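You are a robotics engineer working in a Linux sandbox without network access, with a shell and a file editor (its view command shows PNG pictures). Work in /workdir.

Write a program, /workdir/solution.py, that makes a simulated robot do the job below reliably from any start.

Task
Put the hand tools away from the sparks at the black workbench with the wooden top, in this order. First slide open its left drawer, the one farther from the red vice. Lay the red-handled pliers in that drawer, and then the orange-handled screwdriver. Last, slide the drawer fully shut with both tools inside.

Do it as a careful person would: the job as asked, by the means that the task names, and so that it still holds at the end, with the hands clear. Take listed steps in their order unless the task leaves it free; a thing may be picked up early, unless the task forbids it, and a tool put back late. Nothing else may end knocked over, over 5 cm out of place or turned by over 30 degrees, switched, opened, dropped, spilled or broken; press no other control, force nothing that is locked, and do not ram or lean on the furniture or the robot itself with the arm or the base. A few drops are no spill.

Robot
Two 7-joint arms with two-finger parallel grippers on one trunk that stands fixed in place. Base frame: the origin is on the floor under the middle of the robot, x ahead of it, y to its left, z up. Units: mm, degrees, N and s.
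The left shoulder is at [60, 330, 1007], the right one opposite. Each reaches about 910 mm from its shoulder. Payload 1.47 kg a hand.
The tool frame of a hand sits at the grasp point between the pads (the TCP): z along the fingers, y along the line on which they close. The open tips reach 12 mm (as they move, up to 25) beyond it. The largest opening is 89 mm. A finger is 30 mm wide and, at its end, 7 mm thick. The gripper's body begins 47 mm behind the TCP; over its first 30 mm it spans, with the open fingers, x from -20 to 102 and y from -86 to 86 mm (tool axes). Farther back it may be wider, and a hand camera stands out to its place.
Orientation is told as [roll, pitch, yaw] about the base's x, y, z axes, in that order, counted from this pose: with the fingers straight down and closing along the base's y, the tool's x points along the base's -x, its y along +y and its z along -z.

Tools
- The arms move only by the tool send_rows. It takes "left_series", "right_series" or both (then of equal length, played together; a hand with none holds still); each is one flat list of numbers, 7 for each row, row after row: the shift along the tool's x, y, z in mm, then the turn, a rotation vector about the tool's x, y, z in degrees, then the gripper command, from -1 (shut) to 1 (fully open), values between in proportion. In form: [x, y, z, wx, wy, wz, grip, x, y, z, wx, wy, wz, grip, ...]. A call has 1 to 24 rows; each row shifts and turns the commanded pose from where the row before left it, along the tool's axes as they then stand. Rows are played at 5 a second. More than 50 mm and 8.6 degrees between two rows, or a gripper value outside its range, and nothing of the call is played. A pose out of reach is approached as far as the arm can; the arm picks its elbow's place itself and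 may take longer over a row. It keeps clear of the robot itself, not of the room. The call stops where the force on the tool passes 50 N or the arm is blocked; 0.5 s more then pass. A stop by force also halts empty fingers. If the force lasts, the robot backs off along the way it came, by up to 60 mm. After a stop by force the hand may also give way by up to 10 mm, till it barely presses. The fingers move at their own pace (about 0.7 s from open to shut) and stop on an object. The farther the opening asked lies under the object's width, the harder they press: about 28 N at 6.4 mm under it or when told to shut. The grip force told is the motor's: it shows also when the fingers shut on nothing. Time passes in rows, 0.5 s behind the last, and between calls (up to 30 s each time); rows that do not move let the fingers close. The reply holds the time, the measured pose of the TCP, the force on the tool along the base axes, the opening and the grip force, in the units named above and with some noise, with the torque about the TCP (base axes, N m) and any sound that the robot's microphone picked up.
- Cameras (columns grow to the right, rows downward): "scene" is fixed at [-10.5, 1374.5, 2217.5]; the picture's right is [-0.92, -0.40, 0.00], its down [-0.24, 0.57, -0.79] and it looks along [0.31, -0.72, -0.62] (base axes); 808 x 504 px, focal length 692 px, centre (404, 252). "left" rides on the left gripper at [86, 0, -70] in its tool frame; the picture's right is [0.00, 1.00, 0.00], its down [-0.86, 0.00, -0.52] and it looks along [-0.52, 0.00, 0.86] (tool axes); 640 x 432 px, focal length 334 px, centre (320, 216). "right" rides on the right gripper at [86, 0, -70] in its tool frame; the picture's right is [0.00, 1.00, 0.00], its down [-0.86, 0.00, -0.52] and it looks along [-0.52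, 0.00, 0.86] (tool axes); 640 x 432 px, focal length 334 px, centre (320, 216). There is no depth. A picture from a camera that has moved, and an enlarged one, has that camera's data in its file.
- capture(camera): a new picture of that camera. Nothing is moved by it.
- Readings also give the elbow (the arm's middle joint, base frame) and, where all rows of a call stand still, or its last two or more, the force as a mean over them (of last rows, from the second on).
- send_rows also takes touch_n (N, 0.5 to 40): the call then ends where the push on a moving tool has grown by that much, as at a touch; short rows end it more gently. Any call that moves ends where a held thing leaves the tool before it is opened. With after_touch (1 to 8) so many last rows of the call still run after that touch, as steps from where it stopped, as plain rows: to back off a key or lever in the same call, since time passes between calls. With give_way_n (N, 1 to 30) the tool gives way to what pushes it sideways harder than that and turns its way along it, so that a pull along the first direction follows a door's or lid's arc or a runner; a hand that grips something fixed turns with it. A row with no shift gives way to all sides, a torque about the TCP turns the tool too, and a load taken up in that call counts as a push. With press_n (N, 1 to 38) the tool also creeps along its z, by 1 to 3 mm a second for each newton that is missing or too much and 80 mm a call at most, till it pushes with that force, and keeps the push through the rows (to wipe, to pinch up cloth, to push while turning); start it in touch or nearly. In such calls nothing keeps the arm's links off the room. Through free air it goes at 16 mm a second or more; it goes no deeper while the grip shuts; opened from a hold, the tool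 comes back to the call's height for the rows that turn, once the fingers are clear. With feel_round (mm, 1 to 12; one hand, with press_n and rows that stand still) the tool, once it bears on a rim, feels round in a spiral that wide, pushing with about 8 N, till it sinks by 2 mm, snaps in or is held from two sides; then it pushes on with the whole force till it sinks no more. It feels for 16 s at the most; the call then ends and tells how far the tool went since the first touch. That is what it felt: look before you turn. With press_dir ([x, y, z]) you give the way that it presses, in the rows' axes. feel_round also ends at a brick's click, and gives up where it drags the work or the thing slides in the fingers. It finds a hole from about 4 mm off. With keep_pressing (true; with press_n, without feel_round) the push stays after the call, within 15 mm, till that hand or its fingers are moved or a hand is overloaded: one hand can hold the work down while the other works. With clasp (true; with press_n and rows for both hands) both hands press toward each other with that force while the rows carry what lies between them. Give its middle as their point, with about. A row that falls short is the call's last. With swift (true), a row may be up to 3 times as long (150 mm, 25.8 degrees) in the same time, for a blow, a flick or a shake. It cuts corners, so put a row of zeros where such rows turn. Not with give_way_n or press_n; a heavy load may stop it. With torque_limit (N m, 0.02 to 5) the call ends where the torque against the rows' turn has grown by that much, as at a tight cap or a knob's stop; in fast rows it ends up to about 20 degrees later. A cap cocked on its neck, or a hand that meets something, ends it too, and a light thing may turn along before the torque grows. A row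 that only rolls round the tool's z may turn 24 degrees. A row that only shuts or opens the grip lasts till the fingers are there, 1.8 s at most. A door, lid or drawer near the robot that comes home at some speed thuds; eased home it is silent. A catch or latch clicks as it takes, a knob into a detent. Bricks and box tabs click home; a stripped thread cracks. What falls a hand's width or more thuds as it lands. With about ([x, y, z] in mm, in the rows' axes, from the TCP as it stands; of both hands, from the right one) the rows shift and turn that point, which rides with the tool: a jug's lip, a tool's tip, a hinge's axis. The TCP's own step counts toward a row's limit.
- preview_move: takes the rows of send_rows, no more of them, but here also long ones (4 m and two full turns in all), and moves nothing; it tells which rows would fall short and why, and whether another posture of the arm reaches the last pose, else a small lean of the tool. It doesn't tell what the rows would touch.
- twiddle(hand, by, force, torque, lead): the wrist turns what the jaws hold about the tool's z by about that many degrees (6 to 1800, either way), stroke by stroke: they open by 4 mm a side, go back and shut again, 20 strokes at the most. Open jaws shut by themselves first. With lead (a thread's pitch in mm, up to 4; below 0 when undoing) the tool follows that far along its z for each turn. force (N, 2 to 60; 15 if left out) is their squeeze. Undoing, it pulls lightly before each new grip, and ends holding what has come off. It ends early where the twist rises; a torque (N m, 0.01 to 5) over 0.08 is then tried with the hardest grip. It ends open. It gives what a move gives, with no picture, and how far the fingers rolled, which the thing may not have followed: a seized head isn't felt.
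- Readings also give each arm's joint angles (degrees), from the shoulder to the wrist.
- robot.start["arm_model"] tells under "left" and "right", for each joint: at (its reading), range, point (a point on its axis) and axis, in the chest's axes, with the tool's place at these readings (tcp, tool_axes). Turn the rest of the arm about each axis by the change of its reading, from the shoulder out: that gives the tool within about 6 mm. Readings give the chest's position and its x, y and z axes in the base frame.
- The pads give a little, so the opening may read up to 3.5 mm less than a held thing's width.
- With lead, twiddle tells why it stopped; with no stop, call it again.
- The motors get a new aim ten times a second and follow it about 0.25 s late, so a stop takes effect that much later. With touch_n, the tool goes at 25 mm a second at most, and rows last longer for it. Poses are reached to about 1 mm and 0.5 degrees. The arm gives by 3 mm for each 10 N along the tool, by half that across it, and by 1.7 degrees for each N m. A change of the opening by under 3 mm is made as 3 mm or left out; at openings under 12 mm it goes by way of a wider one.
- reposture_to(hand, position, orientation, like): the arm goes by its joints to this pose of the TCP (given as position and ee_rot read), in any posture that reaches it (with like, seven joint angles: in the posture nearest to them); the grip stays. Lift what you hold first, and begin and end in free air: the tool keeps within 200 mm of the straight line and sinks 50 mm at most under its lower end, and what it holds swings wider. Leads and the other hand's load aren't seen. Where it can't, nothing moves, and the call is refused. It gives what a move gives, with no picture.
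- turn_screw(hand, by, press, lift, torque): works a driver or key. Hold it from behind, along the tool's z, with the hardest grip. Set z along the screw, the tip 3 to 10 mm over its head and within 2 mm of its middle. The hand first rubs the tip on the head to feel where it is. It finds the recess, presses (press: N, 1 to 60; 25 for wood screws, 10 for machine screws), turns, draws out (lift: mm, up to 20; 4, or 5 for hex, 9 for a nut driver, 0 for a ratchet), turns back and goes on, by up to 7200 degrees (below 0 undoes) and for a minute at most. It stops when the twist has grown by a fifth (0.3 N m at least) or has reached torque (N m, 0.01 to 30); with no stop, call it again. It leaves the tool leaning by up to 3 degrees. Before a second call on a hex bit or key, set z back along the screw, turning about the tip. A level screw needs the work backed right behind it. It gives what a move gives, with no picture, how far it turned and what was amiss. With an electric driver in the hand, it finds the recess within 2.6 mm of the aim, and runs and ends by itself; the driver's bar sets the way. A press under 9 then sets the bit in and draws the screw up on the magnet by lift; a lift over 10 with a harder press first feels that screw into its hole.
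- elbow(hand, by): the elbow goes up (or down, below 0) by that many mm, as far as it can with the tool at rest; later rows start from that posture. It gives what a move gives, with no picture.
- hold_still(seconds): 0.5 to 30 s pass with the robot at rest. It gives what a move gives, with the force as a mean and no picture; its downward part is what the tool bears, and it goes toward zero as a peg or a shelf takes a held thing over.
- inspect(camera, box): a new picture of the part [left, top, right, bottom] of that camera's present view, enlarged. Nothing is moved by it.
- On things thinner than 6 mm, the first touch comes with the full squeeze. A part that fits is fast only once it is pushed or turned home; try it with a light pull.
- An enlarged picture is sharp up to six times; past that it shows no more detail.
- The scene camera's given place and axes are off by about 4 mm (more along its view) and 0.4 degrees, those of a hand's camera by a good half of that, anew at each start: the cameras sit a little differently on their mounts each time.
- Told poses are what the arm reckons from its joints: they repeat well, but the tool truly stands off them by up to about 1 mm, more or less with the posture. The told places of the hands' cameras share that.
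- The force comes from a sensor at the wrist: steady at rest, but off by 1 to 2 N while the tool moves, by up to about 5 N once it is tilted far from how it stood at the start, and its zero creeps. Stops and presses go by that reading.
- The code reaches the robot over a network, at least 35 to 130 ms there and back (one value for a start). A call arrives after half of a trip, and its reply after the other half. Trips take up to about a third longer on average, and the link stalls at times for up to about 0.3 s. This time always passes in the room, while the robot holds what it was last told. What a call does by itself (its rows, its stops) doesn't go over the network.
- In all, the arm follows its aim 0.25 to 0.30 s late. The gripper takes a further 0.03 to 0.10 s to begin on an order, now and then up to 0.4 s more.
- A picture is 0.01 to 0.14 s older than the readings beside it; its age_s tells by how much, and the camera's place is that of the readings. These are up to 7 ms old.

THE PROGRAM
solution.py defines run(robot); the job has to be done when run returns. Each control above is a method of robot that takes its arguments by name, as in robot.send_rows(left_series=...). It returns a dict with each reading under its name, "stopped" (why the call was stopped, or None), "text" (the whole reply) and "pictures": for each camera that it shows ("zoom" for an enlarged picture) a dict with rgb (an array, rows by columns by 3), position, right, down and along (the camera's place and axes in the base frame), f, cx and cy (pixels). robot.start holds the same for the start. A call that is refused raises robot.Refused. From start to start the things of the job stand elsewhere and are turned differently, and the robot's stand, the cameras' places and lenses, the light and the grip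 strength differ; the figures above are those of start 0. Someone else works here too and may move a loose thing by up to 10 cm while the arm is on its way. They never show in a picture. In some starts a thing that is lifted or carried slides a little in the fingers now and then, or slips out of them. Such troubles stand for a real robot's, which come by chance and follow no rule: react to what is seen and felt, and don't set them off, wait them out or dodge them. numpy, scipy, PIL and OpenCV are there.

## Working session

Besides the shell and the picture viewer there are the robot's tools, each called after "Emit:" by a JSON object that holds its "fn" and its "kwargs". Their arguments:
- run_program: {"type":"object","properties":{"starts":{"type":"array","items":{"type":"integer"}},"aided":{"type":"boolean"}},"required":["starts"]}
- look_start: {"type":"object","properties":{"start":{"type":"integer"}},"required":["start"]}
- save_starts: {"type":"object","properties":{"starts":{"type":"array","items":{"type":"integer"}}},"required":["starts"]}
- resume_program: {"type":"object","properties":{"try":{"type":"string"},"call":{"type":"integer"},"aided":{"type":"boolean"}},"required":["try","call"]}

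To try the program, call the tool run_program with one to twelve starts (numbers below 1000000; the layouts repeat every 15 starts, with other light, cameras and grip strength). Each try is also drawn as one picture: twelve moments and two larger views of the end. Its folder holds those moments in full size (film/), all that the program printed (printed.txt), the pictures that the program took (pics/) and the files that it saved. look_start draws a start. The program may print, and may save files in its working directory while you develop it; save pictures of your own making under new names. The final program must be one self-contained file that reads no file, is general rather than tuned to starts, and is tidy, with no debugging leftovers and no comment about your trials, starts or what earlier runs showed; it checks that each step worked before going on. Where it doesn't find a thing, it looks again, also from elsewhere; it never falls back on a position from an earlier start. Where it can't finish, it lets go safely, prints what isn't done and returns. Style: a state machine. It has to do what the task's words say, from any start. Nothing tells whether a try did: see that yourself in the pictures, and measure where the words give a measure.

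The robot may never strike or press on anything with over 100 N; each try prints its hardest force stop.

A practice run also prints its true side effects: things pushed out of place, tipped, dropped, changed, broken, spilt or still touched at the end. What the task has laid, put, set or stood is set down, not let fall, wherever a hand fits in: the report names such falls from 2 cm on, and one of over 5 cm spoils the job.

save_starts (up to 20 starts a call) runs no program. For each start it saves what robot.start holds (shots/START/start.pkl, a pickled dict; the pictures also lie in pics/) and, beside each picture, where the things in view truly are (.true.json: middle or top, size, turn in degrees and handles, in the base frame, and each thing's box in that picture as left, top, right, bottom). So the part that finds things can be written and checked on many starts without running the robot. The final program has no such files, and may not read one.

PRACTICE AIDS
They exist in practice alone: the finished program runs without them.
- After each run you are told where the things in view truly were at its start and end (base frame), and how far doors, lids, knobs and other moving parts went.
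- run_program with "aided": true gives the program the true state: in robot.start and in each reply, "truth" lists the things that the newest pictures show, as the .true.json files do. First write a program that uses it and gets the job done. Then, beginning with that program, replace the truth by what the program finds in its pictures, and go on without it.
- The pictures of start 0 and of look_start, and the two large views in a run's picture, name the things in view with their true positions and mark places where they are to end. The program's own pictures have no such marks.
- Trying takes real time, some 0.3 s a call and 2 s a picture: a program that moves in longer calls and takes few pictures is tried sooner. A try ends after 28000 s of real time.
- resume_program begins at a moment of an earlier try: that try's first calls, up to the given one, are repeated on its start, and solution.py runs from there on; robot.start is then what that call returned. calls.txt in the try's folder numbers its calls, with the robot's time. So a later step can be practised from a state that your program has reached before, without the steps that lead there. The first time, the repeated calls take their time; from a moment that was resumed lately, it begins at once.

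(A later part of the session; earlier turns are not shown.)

```bash
cd /workdir && for s in 1 10 12 6 3; do echo "--- $s"; grep -v "^   \(post\|rows\|find_h\|find_f\|find_b\)" runs/007_start$s/printed.txt | cut -c1-150 | tail -n +4 | grep -v "z747 -"; done
```

```text
--- 1
== check_drawer t=55.9 pulled=298.2 arm=right
== look_for_tool t=59.0 pulled=298.2 arm=right
   find_tool pliers z900 1.13 [ 672.1 -336.1  907.    78. ] g=-4.0
   find_tool pliers z900 1.09 [ 674.4 -338.4  907.    79. ] g=-4.0
   find_tool pliers z900 1.15 [ 672.2 -328.4  907.    78. ] g=-4.0
== reach_for_tool t=63.2 pulled=298.2 arm=right
   find_tool pliers z900 1.09 [ 670.3 -334.6  907.    79. ] g=-4.0
== take_tool t=75.9 pulled=298.2 arm=right Grasp(facing=0, skew=0, pitch=8, roll=0)
   find_tool pliers z900 1.09 [ 670.3 -333.3  907.    79. ] g=-4.0
== carry_tool t=86.1 pulled=298.2 arm=right
== lay_tool t=96.7 pulled=298.2 arm=right
== check_drawer t=104.1 pulled=298.2 arm=right
   find_tool pliers z747 1.15 [533.   49.7 754.   89. ] g=-4.0
== look_for_tool t=108.8 pulled=298.2 arm=right
   find_tool screwdriver z900 0.95 [667.   26.5 915.5 -15. ] g=2.0
   find_tool screwdriver z900 0.85 [666.8  39.8 915.5 172. ] g=2.0
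   find_tool screwdriver z900 0.77 [672.6  51.6 915.5 -16. ] g=2.0
== reach_for_tool t=113.2 pulled=298.2 arm=right
   find_tool screwdriver z900 0.96 [668.4  45.1 915.5 -19. ] g=2.0
== take_tool t=121.9 pulled=298.2 arm=left Grasp(facing=0, skew=0, pitch=8, roll=0)
   find_tool screwdriver z900 -
take_tool: the screwdriver cannot be seen from the hand
== recover t=124.2 pulled=298.2 arm=left
== check_drawer t=128.2 pulled=298.2 arm=left
   find_tool pliers z747 1.15 [528.9  53.1 754.   89. ] g=-4.0
== look_for_tool t=132.5 pulled=298.2 arm=left
   find_tool screwdriver z900 0.91 [718.  -51.  915.5 -19. ] g=2.0
   find_tool screwdriver z900 0.86 [725.6 -37.6 915.5 -22. ] g=2.0
   find_tool screwdriver z900 -
== reach_for_tool t=136.8 pulled=298.2 arm=left
   find_tool screwdriver z900 1.08 [722.6 -37.8 915.5 -20. ] g=2.0
== take_tool t=144.4 pulled=298.2 arm=right Grasp(facing=0, skew=0, pitch=16, roll=0)
   find_tool screwdriver z900 0.99 [719.4 -35.7 915.5 -20. ] g=2.0
== carry_tool t=154.4 pulled=298.2 arm=right
== lay_tool t=165.3 pulled=298.2 arm=right
== check_drawer t=173.0 pulled=298.2 arm=right
   find_tool pliers z747 1.15 [533.4  51.3 754.   89. ] g=-4.0
   find_tool screwdriver z747 1.17 [516.2 259.1 762.5  70. ] g=2.0
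== shut_drawer t=177.0 pulled=298.2 arm=right
== check_shut t=217.7 pulled=0.0 arm=left
Both tools are in the left drawer, and it is shut.
--- 10
== check_drawer t=40.9 pulled=0.6 arm=right
check_drawer: the drawer's handle is not where it was left
== recover t=53.1 pulled=0.6 arm=right
== survey t=53.1 pulled=0.6 arm=right
== find_drawer t=58.5 pulled=0.6 arm=right bench=[585. 135.   0.   0.]
== open_drawer t=65.5 pulled=0.6 arm=right bench=[596.5 125.    0.    0.1]
== check_drawer t=104.1 pulled=299.5 arm=left
== look_for_tool t=107.3 pulled=299.5 arm=left
   find_tool pliers z900 1.15 [ 661.8 -296.   907.   123. ] g=-4.0
   find_tool pliers z900 1.09 [ 663.1 -305.9  907.   124. ] g=-4.0
   find_tool pliers z900 1.13 [ 652.3 -315.1  907.   125. ] g=-4.0
== reach_for_tool t=110.4 pulled=299.5 arm=left
   find_tool pliers z900 1.10 [ 658.6 -316.3  907.   126. ] g=-4.0
== reach_for_tool t=121.3 pulled=299.5 arm=right
   find_tool pliers z900 1.10 [ 657.4 -315.4  907.   127. ] g=-4.0
== take_tool t=124.7 pulled=299.5 arm=right Grasp(facing=0, skew=0, pitch=0, roll=0)
   find_tool pliers z900 1.01 [ 661.9 -317.7  907.   125. ] g=-4.0
== carry_tool t=135.0 pulled=299.5 arm=right
== lay_tool t=145.6 pulled=299.5 arm=right
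== check_drawer t=153.7 pulled=299.5 arm=right
   find_tool pliers z747 1.15 [484.6   6.  754.   87. ] g=-4.0
== look_for_tool t=158.6 pulled=299.5 arm=right
   find_tool screwdriver z900 0.97 [713.8 137.2 915.5 -15. ] g=2.0
   find_tool screwdriver z900 0.82 [712.4 118.7 915.5 -12. ] g=2.0
   find_tool screwdriver z900 1.00 [707.5 122.5 915.5 -13. ] g=2.0
== reach_for_tool t=164.5 pulled=299.5 arm=right
   find_tool screwdriver z900 0.86 [710.8 121.7 915.5 -11. ] g=2.0
== take_tool t=174.1 pulled=299.5 arm=left Grasp(facing=0, skew=0, pitch=0, roll=0)
   find_tool screwdriver z900 0.86 [708.3 125.8 915.5 -15. ] g=2.0
== carry_tool t=185.1 pulled=299.5 arm=left
== lay_tool t=194.9 pulled=299.5 arm=left
== check_drawer t=202.3 pulled=299.5 arm=left
   find_tool pliers z747 1.15 [486.1   2.8 754.   88. ] g=-4.0
   find_tool screwdriver z747 1.16 [485.  295.9 762.5 -90. ] g=2.0
== shut_drawer t=205.8 pulled=299.5 arm=left
== check_shut t=243.3 pulled=0.0 arm=left
Both tools are in the left drawer, and it is shut.
--- 12
== check_drawer t=51.5 pulled=298.9 arm=right
== look_for_tool t=54.5 pulled=298.9 arm=right
   find_tool pliers z900 1.03 [728.4  69.3 907.  -70. ] g=-4.0
   find_tool pliers z900 1.15 [714.3  62.2 907.  -68. ] g=-4.0
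   find_tool pliers z900 1.15 [719.8  61.2 907.  -67. ] g=-4.0
== reach_for_tool t=59.3 pulled=298.9 arm=right
   find_tool pliers z900 1.11 [715.8  60.5 907.  -69. ] g=-4.0
== take_tool t=68.3 pulled=298.9 arm=left Grasp(facing=0, skew=0, pitch=8, roll=0)
   find_tool pliers z900 1.11 [713.8  59.5 907.  -70. ] g=-4.0
== carry_tool t=78.0 pulled=298.9 arm=left
carry_tool: the pliers slipped from the fingers
== recover t=79.8 pulled=298.9 arm=left
== check_drawer t=83.1 pulled=298.9 arm=left
== look_for_tool t=87.5 pulled=298.9 arm=left
   find_tool pliers z900 1.01 [717.  75. 907. -70.] g=-4.0
   find_tool pliers z900 1.14 [701.9  69.  907.  -69. ] g=-4.0
   find_tool pliers z900 1.12 [706.5  68.2 907.  -68. ] g=-4.0
== reach_for_tool t=92.4 pulled=298.9 arm=left
   find_tool pliers z900 1.04 [705.2  64.6 907.  -70. ] g=-4.0
== take_tool t=102.3 pulled=298.9 arm=left Grasp(facing=0, skew=0, pitch=0, roll=0)
== reach_for_tool t=102.3 pulled=298.9 arm=left
   find_tool pliers z900 1.09 [705.3  69.3 907.  -67. ] g=-4.0
== take_tool t=105.4 pulled=298.9 arm=left Grasp(facing=0, skew=0, pitch=8, roll=0)
   find_tool pliers z900 1.11 [701.7  65.3 907.  -71. ] g=-4.0
== carry_tool t=115.1 pulled=298.9 arm=left
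carry_tool: the pliers slipped from the fingers
== recover t=120.5 pulled=298.9 arm=left
== check_drawer t=123.7 pulled=298.9 arm=left
   find_tool pliers z747 1.15 [523.9  70.3 754.  -89. ] g=-4.0
== look_for_tool t=127.7 pulled=298.9 arm=left
   find_tool screwdriver z900 -
   find_tool screwdriver z900 0.93 [761.9 278.3 915.5  87. ] g=2.0
   find_tool screwdriver z900 1.05 [766.5 280.  915.5  89. ] g=2.0
== reach_for_tool t=133.7 pulled=298.9 arm=left
   find_tool screwdriver z900 1.00 [767.  270.5 915.5  90. ] g=2.0
== take_tool t=140.3 pulled=298.9 arm=left Grasp(facing=0, skew=0, pitch=0, roll=-8)
   find_tool screwdriver z900 0.97 [765.  271.2 915.5  88. ] g=2.0
== carry_tool t=150.3 pulled=298.9 arm=left
== lay_tool t=159.3 pulled=298.9 arm=left
== check_drawer t=166.5 pulled=298.9 arm=left
   find_tool pliers z747 1.12 [525.   73.2 754.  -86. ] g=-4.0
   find_tool screwdriver z747 1.14 [529.3 259.1 762.5  88. ] g=2.0
== shut_drawer t=169.6 pulled=298.9 arm=left
== check_shut t=207.1 pulled=0.0 arm=right
Both tools are in the left drawer, and it is shut.
--- 6
== check_drawer t=48.0 pulled=300.7 arm=right
== look_for_tool t=57.5 pulled=300.7 arm=right
   find_tool pliers z900 1.11 [ 610.3 -674.   907.   167. ] g=-4.0
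   find_tool pliers z900 0.89 [ 617.8 -662.9  907.   165. ] g=-4.0
   find_tool pliers z900 1.08 [ 620.1 -661.   907.   163. ] g=-4.0
== reach_for_tool t=61.4 pulled=300.7 arm=right
   find_tool pliers z900 1.06 [ 617.1 -657.7  907.   162. ] g=-4.0
== take_tool t=71.9 pulled=300.7 arm=right Grasp(facing=0, skew=0, pitch=0, roll=0)
   find_tool pliers z900 1.07 [ 632.6 -586.9  907.   170. ] g=10.0
== reach_for_tool t=78.2 pulled=300.7 arm=right
   find_tool pliers z900 1.06 [ 631.2 -580.4  907.   168. ] g=10.0
== take_tool t=80.3 pulled=300.7 arm=right Grasp(facing=0, skew=0, pitch=0, roll=0)
== reach_for_tool t=80.3 pulled=300.7 arm=right
   find_tool pliers z900 1.07 [ 629.6 -581.4  907.   169. ] g=8.0
== take_tool t=83.6 pulled=300.7 arm=right Grasp(facing=0, skew=0, pitch=0, roll=0)
   find_tool pliers z900 1.06 [ 633.  -580.3  907.   168. ] g=10.0
== carry_tool t=93.5 pulled=300.7 arm=right
== lay_tool t=104.1 pulled=300.7 arm=right
== check_drawer t=111.3 pulled=300.7 arm=right
   find_tool pliers z747 1.15 [ 446.2 -375.2  754.  -132. ] g=-4.0
   find_tool pliers z747 1.15 [ 448.2 -374.5  754.  -133. ] g=-4.0
   find_tool pliers z747 1.15 [ 444.5 -376.2  754.  -132. ] g=-4.0
== look_for_tool t=122.3 pulled=300.7 arm=right
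   find_tool screwdriver z900 1.01 [ 750.7 -399.3  915.5 -131. ] g=2.0
   find_tool screwdriver z900 0.79 [ 761.2 -388.   915.5 -130. ] g=2.0
   find_tool screwdriver z900 0.84 [ 754.3 -385.8  915.5 -141. ] g=2.0
== reach_for_tool t=128.7 pulled=300.7 arm=right
   find_tool screwdriver z900 1.16 [ 760.4 -385.7  915.5 -129. ] g=2.0
== take_tool t=136.9 pulled=300.7 arm=right Grasp(facing=180, skew=0, pitch=8, roll=0)
   find_tool screwdriver z900 1.13 [ 758.7 -387.2  915.5 -128. ] g=2.0
== carry_tool t=147.7 pulled=300.7 arm=right
== lay_tool t=156.6 pulled=300.7 arm=right
== check_drawer t=164.1 pulled=300.7 arm=right
   find_tool pliers z747 1.15 [ 443.3 -372.5  754.  -131. ] g=-4.0
   find_tool screwdriver z747 1.16 [ 659.9 -156.3  762.5 -136. ] g=2.0
== shut_drawer t=168.2 pulled=300.7 arm=right
== check_shut t=203.6 pulled=0.0 arm=right
Both tools are in the left drawer, and it is shut.
--- 3
open_drawer: the hand fell short of its aim
== recover t=51.4 pulled=286.9 arm=right
== check_drawer t=51.4 pulled=286.9 arm=right
== look_for_tool t=55.7 pulled=286.9 arm=right
   find_tool pliers z900 1.15 [ 682.5 -688.5  907.  -123. ] g=-4.0
   find_tool pliers z900 1.15 [ 672.6 -675.2  907.  -122. ] g=-4.0
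   find_tool pliers z900 1.12 [ 673.1 -680.6  907.  -122. ] g=-4.0
== reach_for_tool t=61.4 pulled=286.9 arm=right
   find_tool pliers z900 1.09 [ 674.3 -681.7  907.  -125. ] g=-4.0
== take_tool t=71.8 pulled=286.9 arm=right Grasp(facing=180, skew=0, pitch=0, roll=-4)
   find_tool pliers z900 1.09 [ 635.  -617.5  907.  -145. ] g=8.0
== reach_for_tool t=79.2 pulled=286.9 arm=right
   find_tool pliers z900 1.09 [ 637.1 -612.4  907.  -143. ] g=8.0
== take_tool t=86.8 pulled=286.9 arm=right Grasp(facing=0, skew=0, pitch=0, roll=0)
   find_tool pliers z900 1.12 [ 641.2 -610.3  907.  -143. ] g=10.0
== carry_tool t=97.1 pulled=286.9 arm=right
== lay_tool t=107.6 pulled=286.9 arm=right
== check_drawer t=114.8 pulled=286.9 arm=right
   find_tool pliers z747 1.15 [ 376.  -314.2  754.  -133. ] g=-4.0
== look_for_tool t=118.9 pulled=286.9 arm=right
   find_tool screwdriver z900 0.99 [ 742.7 -155.5  915.5 -116. ] g=2.0
   find_tool screwdriver z900 -
   find_tool screwdriver z900 0.92 [ 728.8 -147.5  915.5 -116. ] g=2.0
== reach_for_tool t=124.5 pulled=286.9 arm=right
   find_tool screwdriver z900 1.14 [ 731.3 -152.2  915.5 -113. ] g=2.0
== take_tool t=132.4 pulled=286.9 arm=right Grasp(facing=180, skew=0, pitch=8, roll=0)
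   find_tool screwdriver z900 1.10 [ 734.  -152.2  915.5 -114. ] g=2.0
== carry_tool t=142.9 pulled=286.9 arm=right
== lay_tool t=150.3 pulled=286.9 arm=right
== check_drawer t=157.6 pulled=286.9 arm=right
   find_tool pliers z747 1.15 [ 380.9 -318.6  754.  -133. ] g=-4.0
   find_tool screwdriver z747 1.16 [ 598.9  -91.7  762.5 -136. ] g=2.0
== shut_drawer t=161.8 pulled=286.9 arm=right
== check_shut t=194.8 pulled=0.0 arm=right
Both tools are in the left drawer, and it is shut.
```

```bash
cd /workdir && echo 10; sed -n 9,24p runs/007_start10/printed.txt | cut -c1-260; echo 3;  sed -n 9,28p runs/007_start3/printed.txt | cut -c1-330; echo 8; sed -n 17,25p runs/007_start8/printed.txt | cut -c1-330; echo 12; grep -B3 -A8 "== carry_tool t=\(78\|115\)" runs/007_start12/printed.txt | cut -c1-220
```

```text
10
   find_front_edge [601.9 135.    0.   -0.3]
   find_handle [ 15.   -6.  799.5]
== open_drawer t=15.7 pulled=0.0 arm=left bench=[601.9 129.    0.   -0.3]
   post l p=[ 441.3  280.9 1457.8] q=[  7 -35   0  95   0  60   0] dq=0.7
   post r p=[503.2 130.3 979.1] q=[ 63  18  -8 106 -62  43   9] dq=0.6
   rows r n=1  p=[504.2 129.9 980.1] err=[0.3 0.3 0.2] F=[ 0.4  0.1 -0.9] w=36.0 q=[ 63  17  -8 106 -62  43   9]  
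   rows r n=10  p=[564.3 129.1 807.1] err=[-0.3 -0.1  0.3] F=[ 0.7  0.7 -1.8] w=36.0 q=[  71   51  -17   98 -107   58   65]  
   rows r n=10 {'touch_n': 6} p=[614.5 128.4 800. ] err=[ 0.4 -0.5  0.1] F=[ 0.6  0.6 -1.7] w=36.0 q=[  66   56  -18   90 -108   53   63]  
   rows r n=1  p=[614.1 128.2 798.5] err=[-0.  -0.7 -1.4] F=[ 0.8  0.3 -5.1] w=10.8 q=[  66   56  -18   90 -108   54   63]  
   rows r n=1  p=[614.1 128.2 798.5] err=[0. 0. 0.] F=[ 0.5 -0.5 -2.5] w=10.8 q=[  66   56  -18   90 -108   54   63]  
   rows r n=24 {'touch_n': 22} p=[613.5 128.2 798.4] err=[119.4  -0.7  -0.1] F=[ 8.1  4.1 -5.2] w=10.8 q=[  66   56  -18   90 -108   54   64] stopped in row 4 (right hand): the force on the tool changed by as much as was asked; the  
   rows r n=1  p=[612.3 128.9 797.3] err=[-1.2  0.7 -1.1] F=[ 0.7  0.4 -1.8] w=35.5 q=[  66   56  -17   90 -108   54   63]  
   rows r n=5  p=[560.2 128.2 805.8] err=[-3.8 -0.2  0.7] F=[ 0.6  0.5 -1.7] w=35.5 q=[  71   51  -16   99 -107   58   64]  
   rows r n=10  p=[501.3 129.3 979.8] err=[-2.1 -0.3 -0.2] F=[ 0.9 -0.6 -1.2] w=35.5 q=[ 61  17  -5 106 -62  44   8]  
== check_drawer t=40.9 pulled=0.6 arm=right
   post r p=[ 522.8  129.8 1073. ] q=[ 55  18  -3  87 -32  57  67] dq=0.5
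3
   find_front_edge [ 543.8 -295.7    0.   -44.9]
   find_handle [ 17.8   5.7 799.5]
== open_drawer t=15.5 pulled=0.0 arm=left bench=[ 548.8 -292.7    0.   -44.9]
   post l p=[ 333.5   60.  1457.9] q=[ 43 -35   0  95   1  60  -1] dq=1.4
   post r p=[ 478.5 -224.1  979.7] q=[ 32 -13   2 140 -59  60  24] dq=0.6
   rows r n=1  p=[ 479.1 -223.8  979.6] err=[-0.3 -0.2 -0.4] F=[-0.8  0.7 -0.2] w=36.0 q=[ 32 -13   3 140 -59  60  25]  
   rows r n=10  p=[ 522.2 -266.4  806.8] err=[-0.1  0.  -0. ] F=[-1.2  0.2 -0.4] w=36.0 q=[ 34  32   3 134 -96  82  76]  
   rows r n=10 {'touch_n': 6} p=[ 557.5 -301.4  800.3] err=[ 0.1 -0.   0.4] F=[-1.3 -0.3 -0.2] w=36.0 q=[  30   34   -1  132 -103   78   76]  
   rows r n=1  p=[ 557.  -301.1  799.6] err=[-0.4  0.3 -0.3] F=[-1.9  0.3 -0.2] w=11.2 q=[  30   34   -1  132 -103   78   76]  
   rows r n=1  p=[ 557.  -301.1  799.6] err=[0. 0. 0.] F=[-1.6  0.1 -0.1] w=11.2 q=[  30   34   -1  132 -103   78   77]  
   rows r n=24 {'touch_n': 22} p=[ 473.  -217.2  799.4] err=[ 1.  -0.8 -0.2] F=[ 2.6 -1.8 -0.5] w=11.2 q=[ 40  34   8 134 -87  87  78]  
   rows r n=24 {'touch_n': 22} p=[ 387.8 -131.9  799.4] err=[ 0.8 -0.2 -0.2] F=[ 3.2 -1.6 -0.6] w=11.2 q=[ 51  37  17 128 -72  97  78]  
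   rows r n=12 {'touch_n': 22} p=[354.1 -98.2 799.5] err=[ 9.6 -8.8 -0.1] F=[ 20.4 -12.   -0.2] w=11.2 q=[ 55  40  19 123 -67 101  78]  
   rows r n=1  p=[354.2 -98.3 799.5] err=[ 0.1 -0.1  0. ] F=[-1.6 -0.6 -0.2] w=35.6 q=[ 55  40  19 123 -67 101  79]  
   rows r n=5  p=[307.4 -52.1 806.7] err=[-12.   10.6   0.8] F=[-0.8 -0.3 -0.5] w=35.6 q=[ 61  43  22 116 -62 106  78]  
open_drawer: the hand fell short of its aim
== recover t=51.4 pulled=286.9 arm=right
== check_drawer t=51.4 pulled=286.9 arm=right
   post r p=[ 390.2 -135.8 1072.9] q=[ 52 -20  -1 125 -36  81 104] dq=1.9
   rows r n=1  p=[ 390.  -135.9 1072.9] err=[ 0.3 -0.3  0.1] F=[-0.9  0.5 -0.2] w=88.4 q=[ 52 -20  -1 125 -36  81 104]  
8
   rows r n=1  p=[ 555.6 -306.1  798.7] err=[ 0.1 -0.2 -1.2] F=[ 1.4  1.  -3.8] w=11.2 q=[  31   34   -2  132 -103   78   77]  
   rows r n=1  p=[ 555.6 -306.1  798.7] err=[0. 0. 0.] F=[ 0.3  1.  -1.3] w=11.2 q=[  31   34   -2  132 -103   78   77]  
   rows r n=24 {'touch_n': 22} p=[ 472.  -222.5  798.7] err=[ 1.1 -1.5  0. ] F=[ 4.2 -1.2 -4. ] w=11.2 q=[ 40  33   8 134 -87  87  78]  
   rows r n=24 {'touch_n': 22} p=[ 386.5 -137.4  798.8] err=[ 0.2 -1.4  0.1] F=[ 3.  -3.1 -3. ] w=11.2 q=[ 51  37  16 129 -72  96  79]  
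   rows r n=12 {'touch_n': 22} p=[ 352.1 -103.   798.7] err=[ 8.1 -9.5  0. ] F=[ 18.3 -12.3  -5.1] w=11.2 q=[ 55  40  19 123 -66 101  79]  
   rows r n=1  p=[ 352.1 -103.3  797.7] err=[ 0.  -0.3 -1. ] F=[ 0.5  0.7 -0.5] w=35.6 q=[ 55  40  19 124 -67 100  79]  
   rows r n=5  p=[306.4 -56.7 805.5] err=[-11.3  10.6   0.4] F=[ 0.7  0.2 -0.8] w=35.6 q=[ 61  43  22 117 -61 106  78]  
open_drawer: the hand fell short of its aim
== recover t=53.5 pulled=287.5 arm=right
12
   rows l n=9 {'touch_n': 3} p=[712.1  63.8 923.3] err=[-0.2  0.   0.7] F=[ 0.  -0.4  0.2] w=75.9 q=[ 19  48   3  54   4  72 -51]  
   rows l n=1  p=[712.2  63.8 927.1] err=[ 0.1 -0.5  0.6] F=[-0.2 -0.6 -0.3] w=75.9 q=[ 19  48   3  54   4  72 -50]  
   rows l n=1  p=[712.5  64.8 926.9] err=[0.4 0.5 0.4] F=[-0.5 -0.2 -0.2] w=52.1 q=[ 19  49   3  54   4  73 -51]  
== carry_tool t=78.0 pulled=298.9 arm=left
   rows l n=9  p=[690.9  76.4 979.8] err=[ 15.6  -8.5 -32.1] F=[-0.1 -0.8 -0.4] w=0.0 q=[ 18  41   3  58   4  76 -50] stopped in row 6 (left hand): the held thing left the tool; the commanded pose is now the  
carry_tool: the pliers slipped from the fingers
== recover t=79.8 pulled=298.9 arm=left
   rows l n=1  p=[691.1  76.1 979.5] err=[ 0.2 -0.3 -0.3] F=[ 0.  -0.3 -0.3] w=17.8 q=[ 18  41   3  58   4  76 -50]  
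   rows l n=2  p=[689.9  78.9 994.5] err=[-0.3  0.5 -0.2] F=[ 0.1 -0.6 -0.3] w=17.8 q=[ 18  41   3  56   4  78 -50]  
   rows l n=3  p=[ 638.6   98.7 1024.7] err=[-0.5 -0.1 -0.3] F=[-0.1 -0.8  0. ] w=17.8 q=[ 17  26   3  75   5  74 -51]  
== check_drawer t=83.1 pulled=298.9 arm=left
   post l p=[ 508.8  176.4 1089.7] q=[  14   13    3   79    4  103 -162] dq=2.7
--
   rows l n=9 {'touch_n': 3} p=[700.   69.4 922.4] err=[-0.2 -0.2 -0.2] F=[ 0.  -0.2 -0.6] w=75.9 q=[ 19  44   2  61   5  69 -52]  
   rows l n=1  p=[699.9  70.  926.7] err=[-0.1 -0.2  0.2] F=[-0.2 -0.3 -0.5] w=75.9 q=[ 19  44   2  61   5  70 -52]  
   rows l n=1  p=[700.3  70.5 927.2] err=[0.3 0.3 0.7] F=[-0.3 -0.3 -0.3] w=51.4 q=[ 19  44   2  61   5  70 -52]  
== carry_tool t=115.1 pulled=298.9 arm=left
   rows l n=8  p=[ 675.3   90.8 1011.8] err=[0.3 0.2 0.3] F=[ 0.3 -0.7 -2.3] w=51.4 q=[ 18  36   2  61   5  78 -52]  
   rows l n=22  p=[530.7  55.7 974.7] err=[  0.3  -0.6 171.2] F=[ 0.1 -0.9 -0.2] w=19.6 q=[ 20  11   9 103   6  62 -64] stopped in row 14 (left hand): the held thing left the tool; the commanded pose is now the ['heard: 
carry_tool: the pliers slipped from the fingers
== recover t=120.5 pulled=298.9 arm=left
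   rows l n=1  p=[530.3  55.7 974.8] err=[-0.4  0.   0.1] F=[ 0.1 -0.4 -0.2] w=38.1 q=[ 20  11   9 103   6  62 -64]  
   rows l n=2  p=[530.7  57.9 989.5] err=[-0.1  0.1 -0.1] F=[ 0.  -0.3 -0.4] w=38.1 q=[ 19  11   9 102   6  64 -64]  
   rows l n=2  p=[ 530.4   58.2 1024.9] err=[-0.4  0.4 -0.1] F=[ 0.2 -0.3 -0.3] w=38.1 q=[ 19  10   9  97   6  70 -64]  
== check_drawer t=123.7 pulled=298.9 arm=left
```

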